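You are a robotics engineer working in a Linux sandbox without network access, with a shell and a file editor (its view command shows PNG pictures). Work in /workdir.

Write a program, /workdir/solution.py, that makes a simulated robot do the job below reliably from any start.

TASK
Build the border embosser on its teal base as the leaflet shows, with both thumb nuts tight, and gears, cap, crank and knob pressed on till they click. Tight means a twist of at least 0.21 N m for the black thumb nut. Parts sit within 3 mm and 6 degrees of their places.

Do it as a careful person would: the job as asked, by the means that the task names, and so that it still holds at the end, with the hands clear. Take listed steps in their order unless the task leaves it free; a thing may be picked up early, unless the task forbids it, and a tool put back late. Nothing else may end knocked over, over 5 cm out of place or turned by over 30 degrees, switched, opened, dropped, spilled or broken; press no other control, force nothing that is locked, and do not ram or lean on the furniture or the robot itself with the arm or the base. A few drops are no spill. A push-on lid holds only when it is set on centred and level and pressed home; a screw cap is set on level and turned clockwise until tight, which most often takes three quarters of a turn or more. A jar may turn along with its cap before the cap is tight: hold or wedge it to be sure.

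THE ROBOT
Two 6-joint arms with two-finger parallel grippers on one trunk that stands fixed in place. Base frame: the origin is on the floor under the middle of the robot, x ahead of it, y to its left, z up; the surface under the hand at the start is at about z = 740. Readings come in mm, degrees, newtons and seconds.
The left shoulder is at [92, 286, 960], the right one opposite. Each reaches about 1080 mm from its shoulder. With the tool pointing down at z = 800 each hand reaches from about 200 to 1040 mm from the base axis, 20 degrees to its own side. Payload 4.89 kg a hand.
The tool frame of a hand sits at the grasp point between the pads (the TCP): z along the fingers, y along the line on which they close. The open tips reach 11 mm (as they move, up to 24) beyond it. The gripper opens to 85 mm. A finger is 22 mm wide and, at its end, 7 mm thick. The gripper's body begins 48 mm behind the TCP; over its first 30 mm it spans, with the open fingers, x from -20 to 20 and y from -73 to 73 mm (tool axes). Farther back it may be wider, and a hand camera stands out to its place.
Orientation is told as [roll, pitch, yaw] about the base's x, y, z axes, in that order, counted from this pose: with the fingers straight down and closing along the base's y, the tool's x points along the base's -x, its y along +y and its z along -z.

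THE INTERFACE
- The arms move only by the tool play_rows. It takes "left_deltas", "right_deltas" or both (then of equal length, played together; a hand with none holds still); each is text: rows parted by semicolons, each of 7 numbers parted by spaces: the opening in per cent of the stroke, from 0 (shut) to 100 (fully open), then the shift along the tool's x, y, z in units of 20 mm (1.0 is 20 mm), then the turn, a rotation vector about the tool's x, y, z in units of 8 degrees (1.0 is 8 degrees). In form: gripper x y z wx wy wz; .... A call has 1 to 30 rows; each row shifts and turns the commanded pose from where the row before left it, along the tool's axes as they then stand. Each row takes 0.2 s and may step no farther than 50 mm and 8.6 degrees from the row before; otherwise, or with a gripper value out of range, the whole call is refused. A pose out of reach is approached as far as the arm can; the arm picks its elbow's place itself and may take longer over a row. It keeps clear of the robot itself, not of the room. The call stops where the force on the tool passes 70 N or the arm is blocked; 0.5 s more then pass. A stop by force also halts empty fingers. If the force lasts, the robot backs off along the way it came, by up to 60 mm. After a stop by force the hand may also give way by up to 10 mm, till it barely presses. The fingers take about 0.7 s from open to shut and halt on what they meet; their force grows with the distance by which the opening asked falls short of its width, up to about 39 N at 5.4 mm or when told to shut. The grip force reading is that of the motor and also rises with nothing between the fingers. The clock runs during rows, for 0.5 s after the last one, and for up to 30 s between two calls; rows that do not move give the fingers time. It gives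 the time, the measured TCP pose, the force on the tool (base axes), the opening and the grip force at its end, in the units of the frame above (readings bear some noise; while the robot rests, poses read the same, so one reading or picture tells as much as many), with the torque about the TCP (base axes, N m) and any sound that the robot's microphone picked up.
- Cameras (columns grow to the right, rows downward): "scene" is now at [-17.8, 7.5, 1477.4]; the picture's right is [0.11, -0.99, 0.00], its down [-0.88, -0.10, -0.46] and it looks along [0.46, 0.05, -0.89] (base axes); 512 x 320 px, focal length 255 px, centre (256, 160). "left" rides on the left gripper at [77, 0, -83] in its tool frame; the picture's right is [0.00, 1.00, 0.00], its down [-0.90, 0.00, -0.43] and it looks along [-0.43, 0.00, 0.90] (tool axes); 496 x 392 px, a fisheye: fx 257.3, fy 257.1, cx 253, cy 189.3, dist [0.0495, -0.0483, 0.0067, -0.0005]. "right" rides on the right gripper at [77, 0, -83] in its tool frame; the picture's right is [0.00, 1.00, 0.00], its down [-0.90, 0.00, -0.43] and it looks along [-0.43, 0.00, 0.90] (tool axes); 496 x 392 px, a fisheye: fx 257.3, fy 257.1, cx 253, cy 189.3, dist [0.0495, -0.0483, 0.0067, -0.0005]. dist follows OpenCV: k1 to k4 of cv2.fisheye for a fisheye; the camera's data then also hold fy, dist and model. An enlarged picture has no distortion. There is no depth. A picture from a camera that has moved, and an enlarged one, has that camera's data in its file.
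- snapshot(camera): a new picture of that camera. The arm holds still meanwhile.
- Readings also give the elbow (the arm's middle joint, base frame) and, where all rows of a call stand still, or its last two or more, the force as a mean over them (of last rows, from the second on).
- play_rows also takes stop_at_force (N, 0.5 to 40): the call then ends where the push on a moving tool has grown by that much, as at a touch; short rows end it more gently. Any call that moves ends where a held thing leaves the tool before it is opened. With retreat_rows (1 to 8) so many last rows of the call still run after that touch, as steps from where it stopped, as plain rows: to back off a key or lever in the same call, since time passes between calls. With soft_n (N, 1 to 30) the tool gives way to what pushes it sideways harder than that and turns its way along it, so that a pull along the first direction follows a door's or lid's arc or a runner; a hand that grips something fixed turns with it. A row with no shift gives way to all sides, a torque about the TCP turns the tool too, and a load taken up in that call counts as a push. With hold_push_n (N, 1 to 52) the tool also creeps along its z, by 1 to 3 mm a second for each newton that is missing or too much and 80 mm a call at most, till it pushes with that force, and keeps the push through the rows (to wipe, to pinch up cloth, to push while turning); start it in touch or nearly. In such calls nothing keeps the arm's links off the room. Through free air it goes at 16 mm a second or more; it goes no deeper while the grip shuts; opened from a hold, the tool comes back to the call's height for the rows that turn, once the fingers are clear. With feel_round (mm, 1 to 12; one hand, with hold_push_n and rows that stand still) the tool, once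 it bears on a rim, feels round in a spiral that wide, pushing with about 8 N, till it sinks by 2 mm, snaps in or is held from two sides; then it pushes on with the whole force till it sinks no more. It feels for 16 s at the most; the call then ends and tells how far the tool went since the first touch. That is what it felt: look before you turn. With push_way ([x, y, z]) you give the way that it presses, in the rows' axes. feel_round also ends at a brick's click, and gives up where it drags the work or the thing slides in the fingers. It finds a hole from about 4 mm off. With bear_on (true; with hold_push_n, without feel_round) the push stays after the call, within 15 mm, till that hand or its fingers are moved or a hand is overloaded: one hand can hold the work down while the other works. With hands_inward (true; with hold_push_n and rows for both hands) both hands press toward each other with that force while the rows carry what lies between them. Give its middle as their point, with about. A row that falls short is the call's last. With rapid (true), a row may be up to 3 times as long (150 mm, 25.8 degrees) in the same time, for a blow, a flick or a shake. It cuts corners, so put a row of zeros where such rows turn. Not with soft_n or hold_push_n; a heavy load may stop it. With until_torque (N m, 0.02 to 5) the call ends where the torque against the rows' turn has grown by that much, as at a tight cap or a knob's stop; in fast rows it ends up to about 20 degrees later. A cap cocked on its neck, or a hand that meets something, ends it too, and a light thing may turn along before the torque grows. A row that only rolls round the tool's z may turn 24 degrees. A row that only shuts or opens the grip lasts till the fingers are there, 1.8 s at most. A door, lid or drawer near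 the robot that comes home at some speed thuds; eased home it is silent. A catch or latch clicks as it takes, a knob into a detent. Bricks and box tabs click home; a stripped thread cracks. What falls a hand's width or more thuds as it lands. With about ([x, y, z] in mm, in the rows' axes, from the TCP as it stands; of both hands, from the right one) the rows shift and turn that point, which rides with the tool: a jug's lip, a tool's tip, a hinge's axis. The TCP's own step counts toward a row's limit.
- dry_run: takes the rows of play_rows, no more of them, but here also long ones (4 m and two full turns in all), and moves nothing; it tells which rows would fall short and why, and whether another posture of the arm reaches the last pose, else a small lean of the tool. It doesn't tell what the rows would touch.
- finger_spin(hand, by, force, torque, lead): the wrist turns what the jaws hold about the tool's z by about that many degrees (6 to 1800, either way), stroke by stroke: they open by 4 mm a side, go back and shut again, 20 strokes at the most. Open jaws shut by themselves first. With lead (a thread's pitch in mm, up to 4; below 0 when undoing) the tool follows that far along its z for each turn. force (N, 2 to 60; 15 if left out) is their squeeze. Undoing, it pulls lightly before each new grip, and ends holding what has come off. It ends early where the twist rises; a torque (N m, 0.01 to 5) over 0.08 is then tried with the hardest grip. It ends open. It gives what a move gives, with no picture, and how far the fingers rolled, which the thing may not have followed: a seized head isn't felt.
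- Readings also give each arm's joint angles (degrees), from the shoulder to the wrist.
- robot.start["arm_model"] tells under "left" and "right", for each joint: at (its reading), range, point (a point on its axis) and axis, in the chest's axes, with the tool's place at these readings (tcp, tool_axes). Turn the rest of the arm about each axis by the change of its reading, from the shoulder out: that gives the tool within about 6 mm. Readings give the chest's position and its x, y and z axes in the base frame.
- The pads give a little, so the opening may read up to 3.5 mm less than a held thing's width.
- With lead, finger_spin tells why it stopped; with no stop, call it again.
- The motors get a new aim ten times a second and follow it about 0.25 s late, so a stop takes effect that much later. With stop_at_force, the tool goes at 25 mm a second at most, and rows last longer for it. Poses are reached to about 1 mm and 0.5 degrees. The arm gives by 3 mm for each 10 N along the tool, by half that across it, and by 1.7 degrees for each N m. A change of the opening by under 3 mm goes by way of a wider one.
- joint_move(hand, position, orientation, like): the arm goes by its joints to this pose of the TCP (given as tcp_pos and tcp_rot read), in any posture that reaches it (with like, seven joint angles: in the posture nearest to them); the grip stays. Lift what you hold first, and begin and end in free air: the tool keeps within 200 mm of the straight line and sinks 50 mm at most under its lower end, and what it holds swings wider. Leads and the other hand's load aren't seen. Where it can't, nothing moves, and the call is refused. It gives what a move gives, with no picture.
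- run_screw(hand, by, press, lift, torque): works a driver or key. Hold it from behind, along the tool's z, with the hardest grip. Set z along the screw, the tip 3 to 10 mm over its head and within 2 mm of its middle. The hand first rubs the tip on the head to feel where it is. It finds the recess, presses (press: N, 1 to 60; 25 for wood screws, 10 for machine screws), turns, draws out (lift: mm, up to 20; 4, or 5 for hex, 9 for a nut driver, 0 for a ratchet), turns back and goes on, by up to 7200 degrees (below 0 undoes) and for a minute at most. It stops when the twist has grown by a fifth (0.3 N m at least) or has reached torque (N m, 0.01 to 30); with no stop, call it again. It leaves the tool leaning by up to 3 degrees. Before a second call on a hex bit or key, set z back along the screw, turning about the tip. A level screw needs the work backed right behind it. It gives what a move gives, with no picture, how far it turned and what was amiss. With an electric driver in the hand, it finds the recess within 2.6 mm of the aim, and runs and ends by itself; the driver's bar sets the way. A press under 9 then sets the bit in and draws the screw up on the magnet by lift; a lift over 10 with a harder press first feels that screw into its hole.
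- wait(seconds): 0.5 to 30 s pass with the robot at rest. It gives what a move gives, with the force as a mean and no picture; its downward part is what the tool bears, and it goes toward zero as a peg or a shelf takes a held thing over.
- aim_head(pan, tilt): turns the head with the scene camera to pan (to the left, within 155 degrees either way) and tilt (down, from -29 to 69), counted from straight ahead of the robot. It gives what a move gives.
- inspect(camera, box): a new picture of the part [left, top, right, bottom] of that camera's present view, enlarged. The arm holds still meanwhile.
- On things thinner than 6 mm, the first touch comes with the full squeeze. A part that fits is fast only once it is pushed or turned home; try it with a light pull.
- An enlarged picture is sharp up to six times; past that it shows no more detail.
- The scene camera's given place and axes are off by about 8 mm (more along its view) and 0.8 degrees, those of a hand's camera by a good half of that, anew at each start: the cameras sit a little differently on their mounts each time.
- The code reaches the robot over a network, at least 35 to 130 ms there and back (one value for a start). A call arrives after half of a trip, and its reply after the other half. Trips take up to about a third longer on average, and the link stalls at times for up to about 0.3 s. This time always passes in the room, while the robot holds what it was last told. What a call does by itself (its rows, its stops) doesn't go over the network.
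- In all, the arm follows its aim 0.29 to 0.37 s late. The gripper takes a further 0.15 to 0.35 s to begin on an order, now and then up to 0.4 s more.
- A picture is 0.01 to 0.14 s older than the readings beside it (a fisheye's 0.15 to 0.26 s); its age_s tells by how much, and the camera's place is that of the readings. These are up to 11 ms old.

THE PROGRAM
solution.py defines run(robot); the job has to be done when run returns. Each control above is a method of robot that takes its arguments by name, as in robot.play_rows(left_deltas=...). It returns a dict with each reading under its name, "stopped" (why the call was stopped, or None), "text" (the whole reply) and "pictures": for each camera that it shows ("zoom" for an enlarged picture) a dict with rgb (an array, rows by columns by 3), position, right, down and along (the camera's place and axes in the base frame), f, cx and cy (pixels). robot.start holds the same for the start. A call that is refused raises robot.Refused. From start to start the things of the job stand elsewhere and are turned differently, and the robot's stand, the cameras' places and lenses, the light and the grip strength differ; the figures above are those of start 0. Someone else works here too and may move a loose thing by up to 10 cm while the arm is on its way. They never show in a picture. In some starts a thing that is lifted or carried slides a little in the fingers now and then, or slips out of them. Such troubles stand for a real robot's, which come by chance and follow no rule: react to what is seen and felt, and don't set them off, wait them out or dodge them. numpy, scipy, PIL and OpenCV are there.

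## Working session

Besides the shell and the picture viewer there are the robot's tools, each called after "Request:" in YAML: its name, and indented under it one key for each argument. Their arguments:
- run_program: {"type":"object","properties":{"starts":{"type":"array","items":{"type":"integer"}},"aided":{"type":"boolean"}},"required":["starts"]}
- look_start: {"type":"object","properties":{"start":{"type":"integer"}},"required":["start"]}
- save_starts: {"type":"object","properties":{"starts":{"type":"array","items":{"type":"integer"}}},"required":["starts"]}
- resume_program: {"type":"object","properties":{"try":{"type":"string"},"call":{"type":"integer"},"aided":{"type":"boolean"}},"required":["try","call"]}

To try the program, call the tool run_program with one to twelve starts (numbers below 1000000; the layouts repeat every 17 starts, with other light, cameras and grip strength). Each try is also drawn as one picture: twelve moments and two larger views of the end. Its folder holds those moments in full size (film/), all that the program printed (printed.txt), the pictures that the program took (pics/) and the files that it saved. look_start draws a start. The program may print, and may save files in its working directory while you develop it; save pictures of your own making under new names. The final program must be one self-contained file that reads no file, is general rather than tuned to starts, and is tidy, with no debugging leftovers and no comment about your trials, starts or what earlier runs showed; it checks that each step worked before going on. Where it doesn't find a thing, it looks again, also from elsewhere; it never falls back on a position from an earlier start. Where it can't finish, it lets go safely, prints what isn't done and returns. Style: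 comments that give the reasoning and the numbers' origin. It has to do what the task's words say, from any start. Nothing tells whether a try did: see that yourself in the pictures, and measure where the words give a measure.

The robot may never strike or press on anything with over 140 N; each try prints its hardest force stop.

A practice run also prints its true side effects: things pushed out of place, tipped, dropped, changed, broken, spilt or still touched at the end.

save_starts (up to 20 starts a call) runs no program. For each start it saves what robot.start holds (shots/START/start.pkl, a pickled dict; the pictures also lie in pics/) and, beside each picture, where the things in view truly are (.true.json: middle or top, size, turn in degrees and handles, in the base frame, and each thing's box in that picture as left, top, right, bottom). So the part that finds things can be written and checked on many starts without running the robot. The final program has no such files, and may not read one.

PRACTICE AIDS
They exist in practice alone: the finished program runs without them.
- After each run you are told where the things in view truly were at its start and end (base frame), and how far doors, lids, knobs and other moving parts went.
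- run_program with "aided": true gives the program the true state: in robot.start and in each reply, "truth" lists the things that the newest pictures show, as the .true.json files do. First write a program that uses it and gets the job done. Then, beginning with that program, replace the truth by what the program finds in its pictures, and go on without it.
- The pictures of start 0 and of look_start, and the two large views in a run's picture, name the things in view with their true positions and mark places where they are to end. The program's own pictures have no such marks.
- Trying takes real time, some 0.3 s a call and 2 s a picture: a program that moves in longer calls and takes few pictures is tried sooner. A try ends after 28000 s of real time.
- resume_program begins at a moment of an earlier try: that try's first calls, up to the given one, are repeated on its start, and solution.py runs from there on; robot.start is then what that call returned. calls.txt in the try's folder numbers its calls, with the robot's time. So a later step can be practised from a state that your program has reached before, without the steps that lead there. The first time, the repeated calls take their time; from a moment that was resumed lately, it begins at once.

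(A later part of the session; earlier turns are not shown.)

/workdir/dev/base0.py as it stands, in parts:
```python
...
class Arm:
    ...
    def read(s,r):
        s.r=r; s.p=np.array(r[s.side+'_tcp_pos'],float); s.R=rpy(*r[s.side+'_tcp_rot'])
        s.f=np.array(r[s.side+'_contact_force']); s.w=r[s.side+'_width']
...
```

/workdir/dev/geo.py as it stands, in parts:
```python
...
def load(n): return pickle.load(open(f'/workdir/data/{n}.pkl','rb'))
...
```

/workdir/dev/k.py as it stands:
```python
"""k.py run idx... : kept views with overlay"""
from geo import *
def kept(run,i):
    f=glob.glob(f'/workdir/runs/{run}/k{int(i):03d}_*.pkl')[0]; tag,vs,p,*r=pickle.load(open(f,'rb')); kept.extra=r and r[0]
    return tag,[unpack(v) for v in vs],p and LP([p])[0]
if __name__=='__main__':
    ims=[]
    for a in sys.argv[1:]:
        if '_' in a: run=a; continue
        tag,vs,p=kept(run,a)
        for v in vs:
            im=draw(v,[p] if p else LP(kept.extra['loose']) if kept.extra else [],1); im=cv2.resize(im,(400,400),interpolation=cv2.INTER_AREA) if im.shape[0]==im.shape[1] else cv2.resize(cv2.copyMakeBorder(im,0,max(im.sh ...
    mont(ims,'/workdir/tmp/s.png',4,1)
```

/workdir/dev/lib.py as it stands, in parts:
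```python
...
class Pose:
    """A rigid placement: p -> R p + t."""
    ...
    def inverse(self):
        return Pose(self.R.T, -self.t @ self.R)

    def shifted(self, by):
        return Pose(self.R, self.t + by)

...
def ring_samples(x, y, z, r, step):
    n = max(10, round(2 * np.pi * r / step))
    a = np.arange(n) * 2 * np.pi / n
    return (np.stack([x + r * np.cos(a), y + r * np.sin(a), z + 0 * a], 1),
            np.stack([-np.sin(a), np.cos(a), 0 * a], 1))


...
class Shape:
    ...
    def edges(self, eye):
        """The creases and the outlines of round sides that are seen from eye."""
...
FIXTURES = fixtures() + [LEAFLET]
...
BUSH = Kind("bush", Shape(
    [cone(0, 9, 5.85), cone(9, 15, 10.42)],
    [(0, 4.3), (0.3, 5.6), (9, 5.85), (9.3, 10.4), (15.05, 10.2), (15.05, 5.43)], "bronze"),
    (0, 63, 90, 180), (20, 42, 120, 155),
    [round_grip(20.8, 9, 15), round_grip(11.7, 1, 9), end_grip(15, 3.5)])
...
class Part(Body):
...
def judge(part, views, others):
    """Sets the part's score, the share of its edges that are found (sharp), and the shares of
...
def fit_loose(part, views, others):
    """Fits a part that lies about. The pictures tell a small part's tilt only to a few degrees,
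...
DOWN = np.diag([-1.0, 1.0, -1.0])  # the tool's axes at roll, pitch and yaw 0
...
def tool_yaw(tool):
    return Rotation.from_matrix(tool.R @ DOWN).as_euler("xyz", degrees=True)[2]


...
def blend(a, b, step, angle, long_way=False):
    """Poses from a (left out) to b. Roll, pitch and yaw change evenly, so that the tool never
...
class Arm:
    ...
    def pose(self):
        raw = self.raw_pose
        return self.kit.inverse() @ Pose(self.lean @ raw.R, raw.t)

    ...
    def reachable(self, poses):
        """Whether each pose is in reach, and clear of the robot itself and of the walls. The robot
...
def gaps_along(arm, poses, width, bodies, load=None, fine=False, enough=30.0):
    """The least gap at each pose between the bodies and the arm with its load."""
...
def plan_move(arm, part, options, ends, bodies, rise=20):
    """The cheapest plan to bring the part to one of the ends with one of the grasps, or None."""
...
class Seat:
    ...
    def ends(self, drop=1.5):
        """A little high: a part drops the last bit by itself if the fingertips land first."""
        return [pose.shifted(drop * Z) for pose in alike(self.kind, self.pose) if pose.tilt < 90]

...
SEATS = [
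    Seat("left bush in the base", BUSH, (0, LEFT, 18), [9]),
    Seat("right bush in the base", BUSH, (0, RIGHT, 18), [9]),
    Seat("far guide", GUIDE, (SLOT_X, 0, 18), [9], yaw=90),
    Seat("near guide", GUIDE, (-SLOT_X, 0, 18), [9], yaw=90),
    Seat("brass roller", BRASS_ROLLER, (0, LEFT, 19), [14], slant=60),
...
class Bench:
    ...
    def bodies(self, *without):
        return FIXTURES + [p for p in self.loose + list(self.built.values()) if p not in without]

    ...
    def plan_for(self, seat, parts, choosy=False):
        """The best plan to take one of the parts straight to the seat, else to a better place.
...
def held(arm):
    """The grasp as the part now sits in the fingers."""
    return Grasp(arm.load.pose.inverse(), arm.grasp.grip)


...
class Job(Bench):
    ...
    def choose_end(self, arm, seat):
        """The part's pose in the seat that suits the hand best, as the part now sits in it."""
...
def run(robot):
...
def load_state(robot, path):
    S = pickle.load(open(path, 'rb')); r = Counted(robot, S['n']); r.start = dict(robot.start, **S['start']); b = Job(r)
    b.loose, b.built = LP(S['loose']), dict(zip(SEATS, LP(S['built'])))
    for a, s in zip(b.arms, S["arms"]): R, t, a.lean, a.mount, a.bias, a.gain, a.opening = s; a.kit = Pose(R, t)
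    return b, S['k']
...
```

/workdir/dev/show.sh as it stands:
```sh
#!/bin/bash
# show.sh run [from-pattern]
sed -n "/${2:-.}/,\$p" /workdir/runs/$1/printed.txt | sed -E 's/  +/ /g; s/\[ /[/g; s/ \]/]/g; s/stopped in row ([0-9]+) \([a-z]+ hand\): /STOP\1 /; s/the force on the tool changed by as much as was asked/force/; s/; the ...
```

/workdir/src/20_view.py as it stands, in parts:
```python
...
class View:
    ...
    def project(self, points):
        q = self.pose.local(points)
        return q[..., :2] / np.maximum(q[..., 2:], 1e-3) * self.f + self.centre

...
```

View /workdir/tmp/s.png

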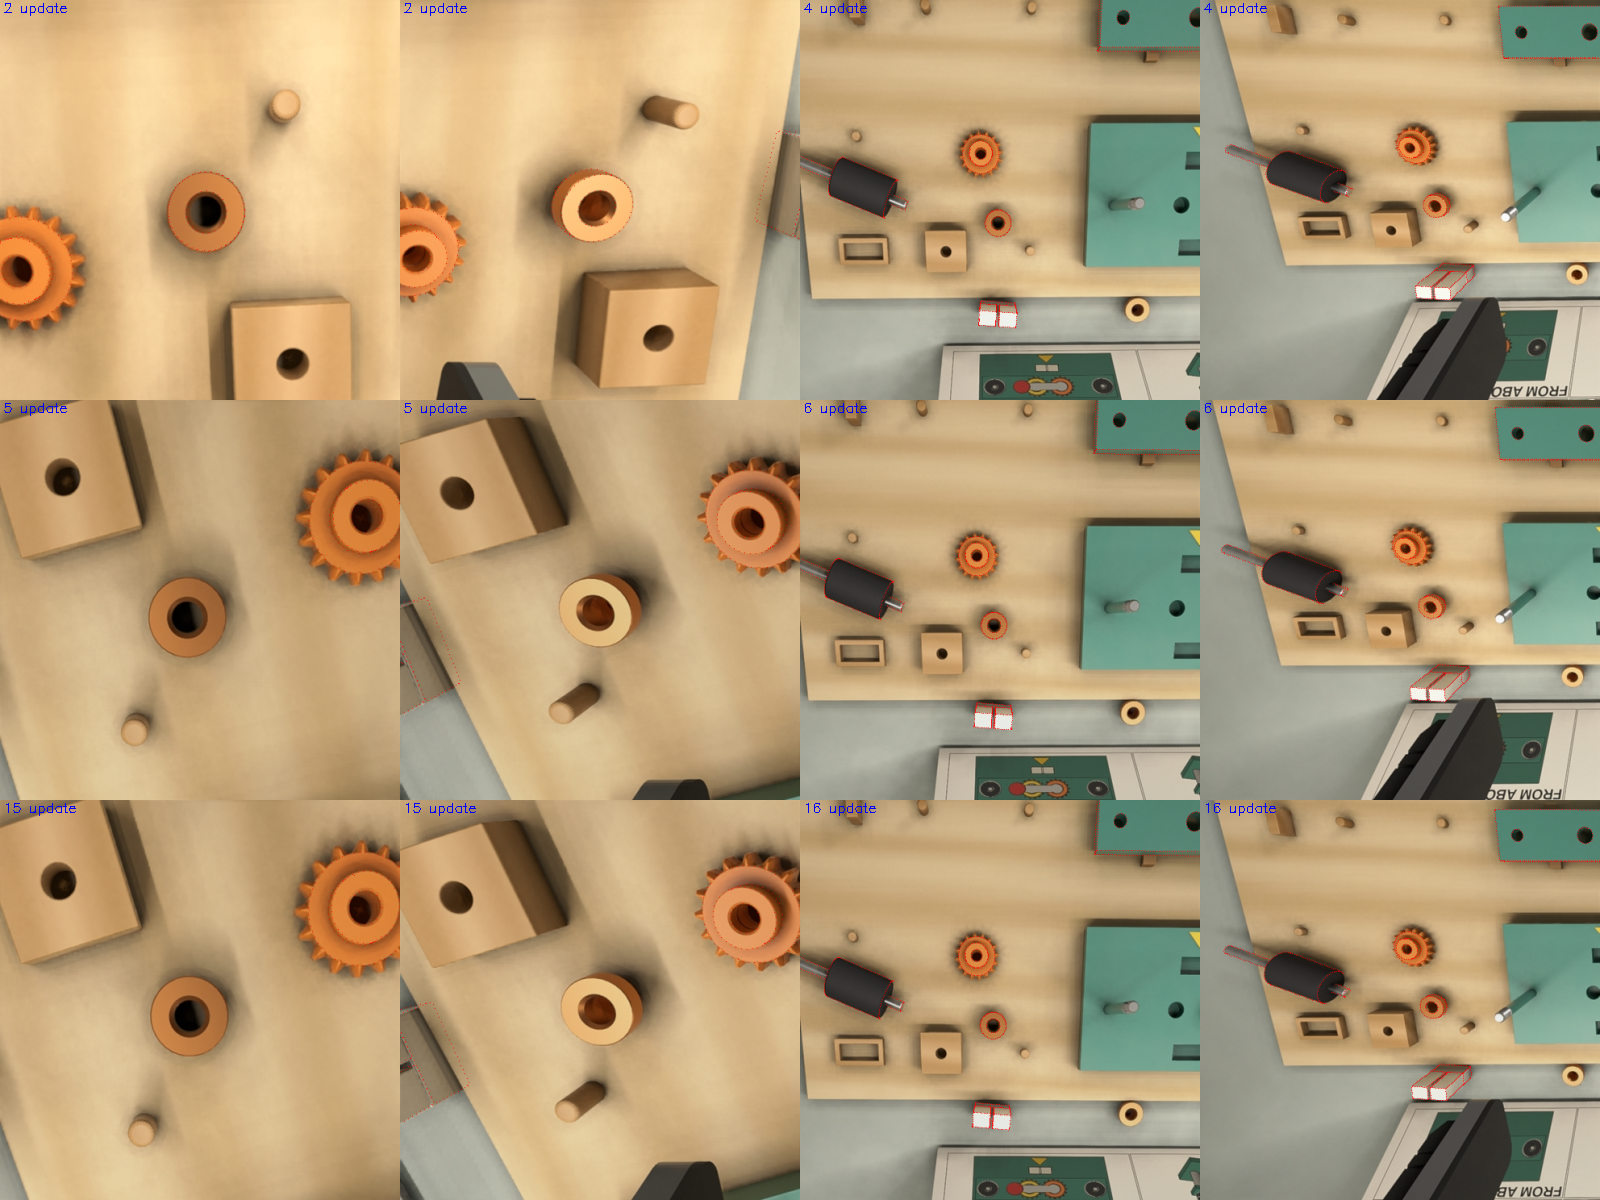

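```bash
cd /workdir && export OMP_NUM_THREADS=1 && cat src/20_view.py; cat > dev/t30.py <<'E'
from k import *
for i,c in ((2,(13.2,-161,11)),(5,(13.2,-161,11)),(15,(13.2,-161,11)),(4,(13.2,-161,11)),(4,(86,-42,0))):
    tag,vs,p=kept('018_start56',i)
    P=fit_loose(Part(BUSH,Pose(None,c)),vs,FIXTURES)
    print(i,P.pose.t,'sharp',round(P.sharp,2),'col',round(P.coloured,2),'dist',round(P.distinct,2),'score',round(P.score))
    for v in vs:
        q=v.project(P.pose(ring_samples(0,0,15,8,3)[0])).astype(int); rgb=v.rgb[q[:,1],q[:,0]]*v.gain
        J=judge(Part(BUSH,P.pose),[v],FIXTURES[1:]); print('   ',np.median(rgb,0).round(),round(J.sharp,2),round(J.coloured,2),round(J.distinct,2),round(J.score))
E
python dev/t30.py
```

```text
# ---------------------------------------------------------------------------------------------
# Pictures
# ---------------------------------------------------------------------------------------------

def given_axes(picture):
    u, _, vt = np.linalg.svd(np.array([picture[k] for k in ("right", "down", "along")], float).T)
    return u @ vt


# The ranges of log(red / green), log(green / blue) and log(brightness) that each material shows
# in light and shade, once the wooden board is scaled to WOOD. Steel mirrors what is round it.
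WOOD = np.array([196, 167, 125])
COLOURS = {"bronze": ((0.3, 0.33, 3.0), (0.6, 0.75, 5.2)),
           "orange": ((0.42, 0.45, 3.3), (0.7, 0.95, 5.2)),
           "yellow": ((0.08, 0.5, 3.3), (0.25, 1.4, 5.4)),
           "brass": ((0.12, 0.5, 3.8), (0.36, 1.2, 5.4)),
           "red": ((0.55, -0.05, 3.3), (1.4, 0.3, 5.2)),
           "black": ((-0.05, -0.05, 2.0), (0.1, 0.12, 4.45)),
           "white": ((0.0, 0.03, 4.6), (0.1, 0.18, 5.8)),
           "lit white": ((0.0, 0.03, 5.18), (0.1, 0.18, 5.8)),
           "steel": ((-0.08, -0.03, 3.8), (0.2, 0.36, 5.8)),
           "teal": ((-0.7, 0.05, 3.5), (-0.25, 0.17, 5.3)),
           "wood": ((0.11, 0.2, 4.3), (0.2, 0.36, 5.5))}


def within(points, area, margin=0):
    x, y = points[..., 0], points[..., 1]
    return ((x > area[0] + margin) & (x < area[1] - margin)
            & (y > area[2] + margin) & (y < area[3] - margin))


def ground(points):
    """The height of the table, the board or the base under each point."""
    return np.where(within(points, BASE), BASE_TOP, np.where(within(points, BOARD), BOARD_TOP, 0))


class View:
    """A picture without distortion, with its camera's pose."""

    def __init__(self, picture, pose, gain=1.0, blockers=()):
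        self.rgb = np.ascontiguousarray(picture["rgb"])
        self.pose, self.f, self.gain = pose, picture["f"], gain
        self.centre = np.array([picture["cx"], picture["cy"]], float)
        self.size = np.array(self.rgb.shape[1::-1])
        self.blockers = list(blockers)
        self.tone = cv2.GaussianBlur((self.rgb * gain).astype(np.float32), (0, 0), 0.7)
        self.evidence = {}

    @property
    def eye(self):
        return self.pose.t

    def project(self, points):
        q = self.pose.local(points)
        return q[..., :2] / np.maximum(q[..., 2:], 1e-3) * self.f + self.centre

    def rays(self, pixels):
        flat = (np.asarray(pixels, float) - self.centre) / self.f
        return np.concatenate([flat, np.ones_like(flat[..., :1])], -1) @ self.pose.R.T

    def on_level(self, pixels, z):
        rays = self.rays(pixels)
        return self.eye + rays * (z - self.eye[2]) / np.minimum(rays[..., 2:], -1e-6)

    def inside(self, pixels, margin=2):
        return ((pixels >= margin) & (pixels <= self.size - 1 - margin)).all(-1)

    def pixel_size(self, point):
        return self.pose.local(point)[2] / self.f

    def sample(self, image, pixels):
        pixels = pixels.astype(np.float32)
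        return cv2.remap(image, pixels[..., 0], pixels[..., 1], cv2.INTER_LINEAR)

    def grid(self, step=1):
        return np.stack(np.meshgrid(*(np.arange(0, n, step) for n in self.size)), -1)

    @cached_property
    def hues(self):
        """Each second pixel's colour, in the terms of COLOURS."""
        r, g, b = np.moveaxis(np.log(self.tone[::2, ::2] + 10), -1, 0)
        # An overexposed channel is taken to be at least as bright as it would be on white.
        g = np.where(self.rgb[::2, ::2, 1] > 250, np.maximum(g, b + 0.08), g)
        r = np.where(self.rgb[::2, ::2, 0] > 250, np.maximum(r, g + 0.04), r)
        return np.stack([r - g, g - b, (r + g + b) / 3], -1)

    def fits(self, lo, hi, softness=(0.04, 0.05, 0.12)):
        """How well each second pixel fits a range of colours, from 0 to 1."""
        return np.exp(-0.5 * (((self.hues - np.clip(self.hues, lo, hi)) / softness) ** 2).sum(-1))

    @cached_property
    def over_table(self):
        """Which of every second pixel show the table or what is on it, not the leaflet."""
        spots = self.on_level(self.grid(2), 0)
        return within(spots, TABLE, 2) & ~LEAFLET.hides(
            self.eye, spots.reshape(-1, 3), -4).reshape(spots.shape[:2])

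    @cached_property
    def bare(self):
        """How well each second pixel fits what would be seen there without the loose parts."""
        on_base, on_board = (self.on_level(self.grid(2), z) for z in (BASE_TOP, BOARD_TOP))
        bare = [self.fits(*COLOURS["teal"]) * within(on_base, BASE, -12),
                self.fits(*COLOURS["wood"]) * within(on_board, BOARD, -8), ~self.over_table]
        table = self.over_table & ~within(on_board, BOARD, 1)
        if table.sum() > 300:
            # The table has whatever colour most of it shows here, or is darker in the shade.
            usual = np.median(self.hues[table], 0)
            bare.append(table * self.fits(usual - (0.015, 0.02, 1.2), usual + (0.015, 0.02, 0.2),
                                          (0.02, 0.02, 0.12)))
        return np.maximum.reduce(bare)

    @cached_property
    def board_rim(self):
        """The pixels of the board's edge and of the shadow beside it, which any long shape fits."""
        rim = np.zeros(self.size[::-1], np.uint8)
        for grow, z, value in ((7, 0, 1), (-1.2, BOARD_TOP, 0)):
            outline = outline_samples(rectangle(*(BOARD + grow * np.array([-1, 1, -1, 1])), z), 5)[0]
            outline = outline[self.pose.local(outline)[:, 2] > 20]
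            if len(outline):
                cv2.fillPoly(rim, [np.rint(self.project(outline)).astype(np.int32)], value)
        return rim > 0

    def speaks_for(self, colour):
        """Each second pixel's evidence, from -1 to 1, that a part of this material is there."""
        if colour not in self.evidence:
            fits = self.fits(*COLOURS[colour])
            self.evidence[colour] = (fits * (2 - self.bare) - 1.05).astype(np.float32)
        return self.evidence[colour]

    @cached_property
    def creases(self):
        """Where the picture has an edge, and the direction of its normal (0 to 180)."""
        slopes = np.stack([cv2.Sobel(self.tone, -1, *way) for way in ((1, 0), (0, 1))], -1)
        slopes *= 220 / (self.tone[..., None] + 30)
        strongest = (slopes ** 2).sum(-1).argmax(-1)[..., None, None]
        dx, dy = np.moveaxis(np.take_along_axis(slopes, strongest, 2)[:, :, 0], -1, 0)
        # On this scale grain, the wood's figure and soft shadows stay under 35.
        thin = cv2.Canny(dx.astype(np.int16), dy.astype(np.int16), 35, 65, L2gradient=True) > 0
        return thin, (np.degrees(np.arctan2(dy, dx)) % 180).astype(np.uint8)

    @cached_property
    def edge_distance(self):
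        """For eight directions, how far the nearest edge that runs that way is (quarter px)."""
        thin, angle = self.creases
        masks = [~(thin & (abs(wrap(angle - 22.5 * k, 180)) < 24)) for k in range(8)]
        return np.array([np.minimum(4 * cv2.distanceTransform(m.astype(np.uint8), cv2.DIST_L2, 3),
                                    255) for m in masks]).astype(np.uint8)

    def normals(self, points, tangents):
        along = unit(self.project(points + 0.01 * tangents) - self.project(points))
        return np.stack([along[:, 1], -along[:, 0]], 1)

    def find_edges(self, points, tangents, reach):
        """Looks across each expected edge, reach pixels to either side, for the real one.
        Gives where it is, its normal and its contrast (0 where there is none)."""
        pixels, normals = self.project(points), self.normals(points, tangents)
        steps = np.arange(-np.ceil(reach) - 1.5, np.ceil(reach) + 1.6, 0.5)
        tones = self.sample(self.tone, pixels[:, None] + normals[:, None] * steps[:, None])
        change, steps = tones[:, 2:] - tones[:, :-2], steps[1:-1]
        slope = np.linalg.norm(change, axis=2)
        before, here, after = slope[:, :-2], slope[:, 1:-1], slope[:, 2:]
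        # Contrast counts in per cent of the tone, so that black parts have their due weight.
        contrast = 100 * np.linalg.norm(change[:, 1:-1] / (tones[:, 2:-2] + 30), axis=2)
        peaks = np.where((here >= before) & (here > after), contrast, 0)
        best = (peaks / (peaks + 6) * np.exp(-0.5 * (steps[1:-1] / reach) ** 2)).argmax(1)
        a, b, c, contrast = (m[np.arange(len(best)), best] for m in (before, here, after, peaks))
        offset = steps[best + 1] + 0.25 * np.clip((a - c) / np.minimum(a - 2 * b + c, -1e-6), -1, 1)
        return (pixels + normals * offset[:, None], normals,
                contrast * self.inside(pixels, reach + 3))


def find_base(view, around, span, cell, yaws):
    """Where the teal base and the bridge in front of it lie on the wooden board: the best match
    of their plan with the picture laid flat. Gives the kit's pose and the match (0 to 1)."""
    steps = np.arange(-span, span + 1, cell)
    flat = around + steps[:, None, None] * X + steps[None, :, None] * Y
    rgb = view.sample(view.rgb, view.project(flat)).astype(np.float32) + 1
    # Green against red is +0.35 on the teal, -0.15 on wood, about 0 on the table and on paper.
    teal = np.clip(np.log(rgb[..., 1] / rgb[..., 0]), -0.15, 0.3)
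    steps = np.arange(-165, 166, cell)
    cells = steps[:, None, None] * X + steps[None, :, None] * Y
    best = (-1, None)
    for yaw in yaws:
        x, y, _ = np.moveaxis(cells @ turn(yaw * Z) + 45 * -X, -1, 0)
        plan = ((x > BASE[0]) & (x < BASE[1]) & (abs(y) < BASE[3])
                | (abs(x - BRIDGE_START_X) < 19) & (abs(y) < 86))
        near = (x > -165) & (x < 68) & (abs(y) < 115)
        pattern = np.where(near, plan - plan[near].mean(), 0).astype(np.float32)
        match = cv2.filter2D(teal, -1, pattern, borderType=cv2.BORDER_CONSTANT)
        match /= 0.45 * pattern[plan].sum()
        at = np.unravel_index(match.argmax(), match.shape)
        if match[at] > best[0]:
            R = turn(yaw * Z)
            best = (match[at], Pose(R, flat[at] + R @ (45 * X) - BASE_TOP * Z))
    return best[1], best[0]


2 [  12.85 -161.23   11.04] sharp 0.93 col 0.65 dist 0.57 score 106
    [184. 118.  64.] 0.91 0.85 0.85 129
    [229. 180. 119.] 0.95 0.45 0.31 69
5 [  13.08 -160.64   11.07] sharp 0.93 col 0.55 dist 0.53 score 97
    [167. 107.  59.] 0.91 0.83 0.83 126
    [216. 180. 126.] 0.97 0.28 0.25 55
15 [  13.17 -160.77   10.96] sharp 0.95 col 0.56 dist 0.55 score 102
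    [179. 115.  63.] 0.94 0.85 0.84 133
    [223. 181. 124.] 0.96 0.28 0.27 58
4 [  13.18 -160.99   11.01] sharp 0.89 col 0.86 dist 0.86 score 130
    [186. 119.  66.] 0.88 0.86 0.86 125
    [206. 135.  76.] 0.9 0.86 0.85 118
4 [ 85.36 -42.05  -0.52] sharp 0.85 col 0.24 dist 0.18 score 30
    [226. 188. 131.] 0.84 0.27 0.23 35
    [235. 199. 141.] 0.86 0.21 0.12 25
```

```bash
cd /workdir && export OMP_NUM_THREADS=1
cat > dev/sim.py <<'E'
"""offline helpers: a job from a saved state, with arms placed by hand"""
from k import *
class Fake:
    Refused=KeyError
def job_at(run,k):
    n=int(run.split('start')[1]); r=Fake(); r.start=pickle.load(open(f'/workdir/shots/{n%17}/start.pkl','rb'))
    b,_=load_state(r,f'/workdir/runs/{run}/state{k}.pkl')
    for a in b.arms: put(a,a.home)
    return b
def put(arm,pose,width=85):
    raw=arm.kit@pose; R=arm.lean.T@raw.R
    arm.reply=dict(arm.reply); arm.reply[arm.side+'_tcp_pos']=raw.t; arm.reply[arm.side+'_tcp_rot']=Rotation.from_matrix(R@DOWN).as_euler('xyz',degrees=True); arm.reply[arm.side+'_width']=width
E
cat > dev/t31.py <<'E'
from sim import *
b=job_at('018_start51',4); s=SEATS[4]
pl=b.plan_for(s,[p for p in b.loose if p.kind is s.kind],True)
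print(pl.arm.side,pl.cost,tool_yaw(pl.start@pl.grasp.tool))
for a in b.arms:
    q=plan_move(a,pl.part,s.grasps,s.ends(),b.bodies(pl.part),20); print(a.side,q and q.cost)
a=b.arms[1]
tag,vs,p=kept('018_start51',30); tool=vs[0].blockers[0].pose; print(tool.t,tool_yaw(tool))
put(a,tool,7.4); b.loose.remove(pl.part); a.load=Part(p.kind,tool.inverse()@p.pose); a.grasp=pl.grasp
end=b.choose_end(a,s); goal=(end@held(a).tool).shifted(36*Z); print(goal.t,tool_yaw(goal))
for z in (0,30,60,100,150,200):
    path=[tool.shifted(z*Z)]+blend(tool.shifted(z*Z),goal.shifted(z*Z),15,8.4); ok,roll=a.reachable(path)
    print(z,''.join('.x'[int(not o)] for o in ok),gaps_along(a,path,7.4,b.bodies(),a.load).round().astype(int))
E
python dev/t31.py
```

```text
left 0.8198509600632331 29.94073650982016
left 0.8198509600632331
right 0.8209991246959056
[-63.45 334.89 155.77] 59.984649178695975Traceback (most recent call last):
  File "/workdir/dev/t31.py", line 10, in <module>
    end=b.choose_end(a,s); goal=(end@held(a).tool).shifted(36*Z); print(goal.t,tool_yaw(goal))
  File "/workdir/dev/lib.py", line 2068, in choose_end
    raise Trouble(f"the {seat.kind.name} has slid too far in the fingers")
lib.Trouble: the brass roller has slid too far in the fingers
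```

```bash
cd /workdir && export OMP_NUM_THREADS=1 && sed -i "s/kept('018_start51',30)/kept('018_start51',31)/; s/a.grasp=pl.grasp/a.grasp=plan_move(a,pl.part,s.grasps,s.ends(),b.bodies(),20).grasp/" dev/t31.py && python dev/t31.py
```

```text
left 0.8198509600632331 29.94073650982016
left 0.8198509600632331
right 0.8209991246959056
[-58.85 334.39 113.67] 59.984554642081655
[  0.03  16.03 143.9 ] 44.99999999999999
0 ....................... [11  5  7  8  1  6 12 13 15 16 18 19 20 22 23 24 13  3  0 -2  6 11 12]
30 ....................... [30 30 30 30 30 30 30 30 30 30 30 30 30 30 30 30 17  3  0 -2  6 20 24]
60 ...xx.................. [30 30 30 30 30 30 30 30 30 30 30 30 30 30 30 30 19 11  4  5 16 25 30]
100 xxxxxx................. [30 30 30 30 30 30 30 30 30 30 30 30 30 30 30 30 30 30 30 30 30 30 30]
150 xxxxxx................. [30 30 30 30 30 30 30 30 30 30 30 30 30 30 30 30 30 30 30 30 30 30 30]
200 xxxxxxx................ [30 30 30 30 30 30 30 30 30 30 30 30 30 30 30 30 30 30 30 30 30 30 30]
```

```bash
cd /workdir && for s in 63 61; do dev/show.sh 018_start$s . 200 | grep -B6 -A6 "fingers missed"; echo; done;  dev/show.sh 018_start58 . 200 | grep -B6 -A8 "held thing left"; dev/show.sh 018_start62 'step 15' 200 | head -64
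```

```text
 980 k75 in hand [-0.11 0.16 0.07] 0.05 0.96 0.82 20.8
 990 k76 set down [1.01 -0.15 0.5]
 1005 k77 examined bush [-48.93 379.81 9.98] 0 [('bush', array([-0.06, -0.2 , -2.57]), 0, 0.9, 0.91)]
 1006 k77 plan left True 20.8 0 10.5 5 3.04
 1011 k77 hover [-0.26 0.13 0.03] 0.94
 1020 k78 gripped 20.8 0.0 21.8 [0.34 0.55 0.88] [-0.3 -1. -0.2]
right bush in the bridge: the fingers missed the bush
 1023 k78 look round [-50.52 380.02 101.9]
 1041 k80 examined bush [36.87 358.38 7.5] 0 [('bush', array([-0.13, 0.26, 0.08]), 0, 0.95, 0.91)]
 1041 k80 plan left True 20.8 0 10.5 5 3.03
 1046 k80 hover [-0.32 0.21 0.01] 0.96
 1054 k81 gripped 20.8 20.9 31.0 [-0.25 0.46 -0.28] [0. -0.3 0.7]
 1059 k81 in hand [0.19 0.23 0.16] -0.01 0.97 0.97 20.9

 2011 k105 in seat [-0.13 0.08 -0.49] 0.64 0.89
 2011 k106 === step 13 orange gear after call 532
 2018 k107 examined orange gear [-73.53 -298.15 18.92] 0 [('orange gear', array([-0.36, 0.27, 0.09]), 0, 0.89, 0.85)]
 2018 k107 plan right True 17.6 0 10.5 5 2.3
 2021 k107 hover [-0.02 0.06 -0.07] 0.94
 2027 k108 gripped 17.6 0.0 34.3 [0.51 -0.65 0.46] [0.7 0. 0.3]
orange gear: the fingers missed the orange gear
 2031 k108 look round [-74.47 -298.73 114.51]
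 2043 k110 examined orange gear [-98.85 -208.67 18.97] 0 [('orange gear', array([-0.21, 0.6 , 0.12]), 0, 0.91, 0.85)]
 2044 k110 plan right True 17.6 0 10.5 5 2.28
 2047 k110 hover [-0.11 0.05 -0.04] 0.92
 2054 k111 gripped 17.6 18.1 43.9 [-1.27 0.12 -0.64] [0.5 0.4 0.]
 2057 k111 in hand [-0.02 -0.18 -0.07] -0.03 0.85 0.58 18.1

 199 k7 === step 1 right bush in the base after call 89
 207 k8 examined bush [-70.75 -354.15 7.48] 0 [('bush', array([0.01, 0.2 , 0.07]), 0, 0.89, 0.91)]
 207 k8 plan right True 20.8 0 9.5 5 2.44
 209 k8 hover [-0. 0.2 -0.01] 0.97
 213 k9 gripped 20.8 20.4 38.8 [-0.64 0.08 -0.15] [-0.1 0.8 -0.2]
 216 k9 in hand [0.18 -0.21 0.15] 0.06 0.96 0.98 20.4
right bush in the base: the right hand did not get there: STOP7 the held thing left the tool (rebased)
 218 k10 look round [-57.1 -292.93 165.62]
 232 k12 examined bush [-225.57 5.98 7.5] 0 [('bush', array([-0.26, -0.29, 0.06]), 0, 0.91, 0.82)]
 233 k12 plan right True 20.8 0 9.5 5 2.64
 235 k12 hover [0.19 -0.06 0.04] 0.96
 240 k13 gripped 20.8 20.9 38.6 [-0.28 -0.58 0.41] [-0.3 -0.5 -0.3]
 244 k13 in hand [-0.03 0.16 -0.09] -0.05 0.96 0.97 20.9
 248 k14 in hand [0.18 0.09 0.1] 0.01 0.91 0.65 20.9
 253 k15 gate 9 [-0.19 0.46 -0.02] [1.3 -0.3 0.6]
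 2486 k155 === step 15 cap after call 769
 2493 k156 examined cap [-223.82 -37.3 5.99] 180 [('cap', array([0.46, -0.06, 0.06]), 180, 0.83, 0.99)]
 2494 k156 plan left False 15.8 135 -37.93 5 5.89
 2497 k156 hover [-0.21 -0.54 -0.01] 0.88
cap: the fingers did not get down to the cap
 2500 k157 look round [-165.76 -70.23 79.74]
 2516 k159 examined cap [-223.92 -37.38 5.96] 180 [('cap', array([0.58, -0.15, 0.04]), 180, 0.85, 0.99)]
 2517 k159 plan left False 15.8 135 -37.93 5 5.92
 2520 k159 hover [-0.07 0.17 -0.01] 0.88
 2525 k160 gripped 15.8 15.1 37.1 [1.58 -0.36 1.59] [0. 0.1 0.5]
 2528 k160 in hand SLID [-1.37 0.06 2.13] 0.09 0.85 0.99 15.1
 2528 k161 aside [-149.97 380. 14.] 180.0
 2534 k161 in hand [-0. 0.32 -0.07] 0.08 0.8 0.99 15.1
 2539 k162 set down [0.84 -1.33 -3.67]
 2549 k163 examined cap [-149.14 378.68 4.31] 180 [('cap', array([-0.3 , 0.22, 1.7]), 180, 0.81, 0.99)]
 2550 k163 plan right False 15.8 120 -35.22 5 5.54
 2552 k163 hover [-0.03 0.18 -0.] 0.9
 2556 k164 gripped 15.8 15.9 37.0 [-0.81 0.46 -0.7] [-0.4 0.4 -0.7]
 2559 k164 in hand [0.21 -0.48 0.15] 0.01 0.86 0.99 15.9
 2559 k165 aside [-44.8 -143. 20.93] 90.0
 2567 k165 in hand [-0.25 0.05 -0.16] -0.03 0.86 0.61 15.9
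 2571 k166 set down [0.89 -1.01 -1.37]
 2580 k167 examined cap [-49.15 -141.09 19.53] 90 [('cap', array([1.44, -1.65, -0.63]), 96, 0.85, 0.92)]
 2581 k167 plan right False 15.8 60 -3.58 5 7.52
 2586 k167 hover [0.51 -0.06 -0.06] 0.94
 2596 k168 gripped 15.8 16.0 37.5 [-1.14 0.69 -0.23] [-0.3 -0.4 1.5]
 2600 k168 in hand [-0.69 0.59 -0.44] -0.06 0.78 0.45 16.0
 2600 k169 aside [-150.03 -380. 2.] 0.0
 2606 k169 in hand [0.28 -0.14 0.18] 4.24 0.93 0.99 16.0
 2608 k170 set down [-1.01 2.56 -0.06]
 2616 k171 examined cap [-150.97 -377.36 7.89] 0 [('cap', array([0.18, -0.13, -1.83]), 180, 0.79, 0.99)]
 2616 k171 plan right False 15.8 120 -35.22 5 5.57
 2619 k171 hover [0.19 0.15 0.01] 0.85
cap: the fingers did not get down to the cap
 2621 k172 look round [-69.66 -402.7 60.26]
 2630 k174 examined cap [-150.7 -377.42 5.98] 180 [('cap', array([-0.15, -0.14, 0.06]), 180, 0.83, 0.99)]
 2631 k174 plan right False 15.8 120 -35.22 5 5.78
 2633 k174 hover [0.15 0.31 -0.] 0.87
 2636 k175 gripped 15.8 15.2 36.7 [1.56 -0.16 -1.14] [0.8 0.1 0.5]
 2638 k175 in hand [0.35 -0.55 0.3] 0.1 0.88 0.99 15.2
 2638 k176 aside [-73. -425.2 9.93] 90.0
 2643 k176 in hand [-0.15 -0.03 -0.15] -0.01 0.84 0.99 15.2
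 2645 k177 set down [-0.49 0.86 -0.78]
 2651 k178 examined cap [-70.42 -419.13 9.17] 90 [('cap', array([-4.12, -0.22, -1.28]), 90, 0.93, 0.99)]
 2652 k178 plan left False 15.8 60 -3.58 5 6.1
 2656 k178 hover [0.67 -0.2 -0.01] 0.98
 2659 k179 gripped 15.8 15.9 36.7 [-1.64 -0.49 0.09] [-0.8 -0.5 -0.1]
 2661 k179 in hand [-0.89 0.31 -0.63] -0.09 0.92 0.99 15.9
 2661 k180 aside [-70.03 380. 2.] 0.0
 2667 k180 in hand [-0.05 0.15 -0.06] 0.1 0.94 0.99 15.9
 2669 k181 set down [2.27 1.05 -0.45]
 2675 k182 examined cap [-67.67 380.96 7.48] 0 [('cap', array([-0.47, 1.05, -1.43]), 0, 0.91, 0.99)]
 2675 k182 plan right True 15.8 0 3.5 5 2.2
 2679 k182 hover [-0.3 -0.33 0.] 0.96
 2682 k183 gripped 15.8 16.2 37.1 [-0.14 2.26 -0.74] [-0.2 0.1 0.3]
 2685 k183 in hand [-0.04 0.36 0.03] -0.01 0.91 0.99 16.2
 2690 k184 in hand [-0.04 -0.02 0.07] 0.11 0.92 0.97 16.2
 2693 k185 gate 8.5 [0.37 0.03 -0.16] [-1.1 -0.1 -1.1]
 2695 k185 down 4.5 [0.77 -1.37 6.04] [-1.3 0.5 1.1] None
 2700 k185 down -2.5 [-0.43 0.43 0.24] [0. -0.4 0.8] STOP8 the force on the tool changed
 2702 k185 in hand [-0.11 0.08 0.01] 0.11 0.9 0.88 16.2
 2702 k186 seated? [-0.44 0.54 0.24] 0.3
 2706 k186 pressed 9 False
 2709 k186 ['heard: snap']
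```

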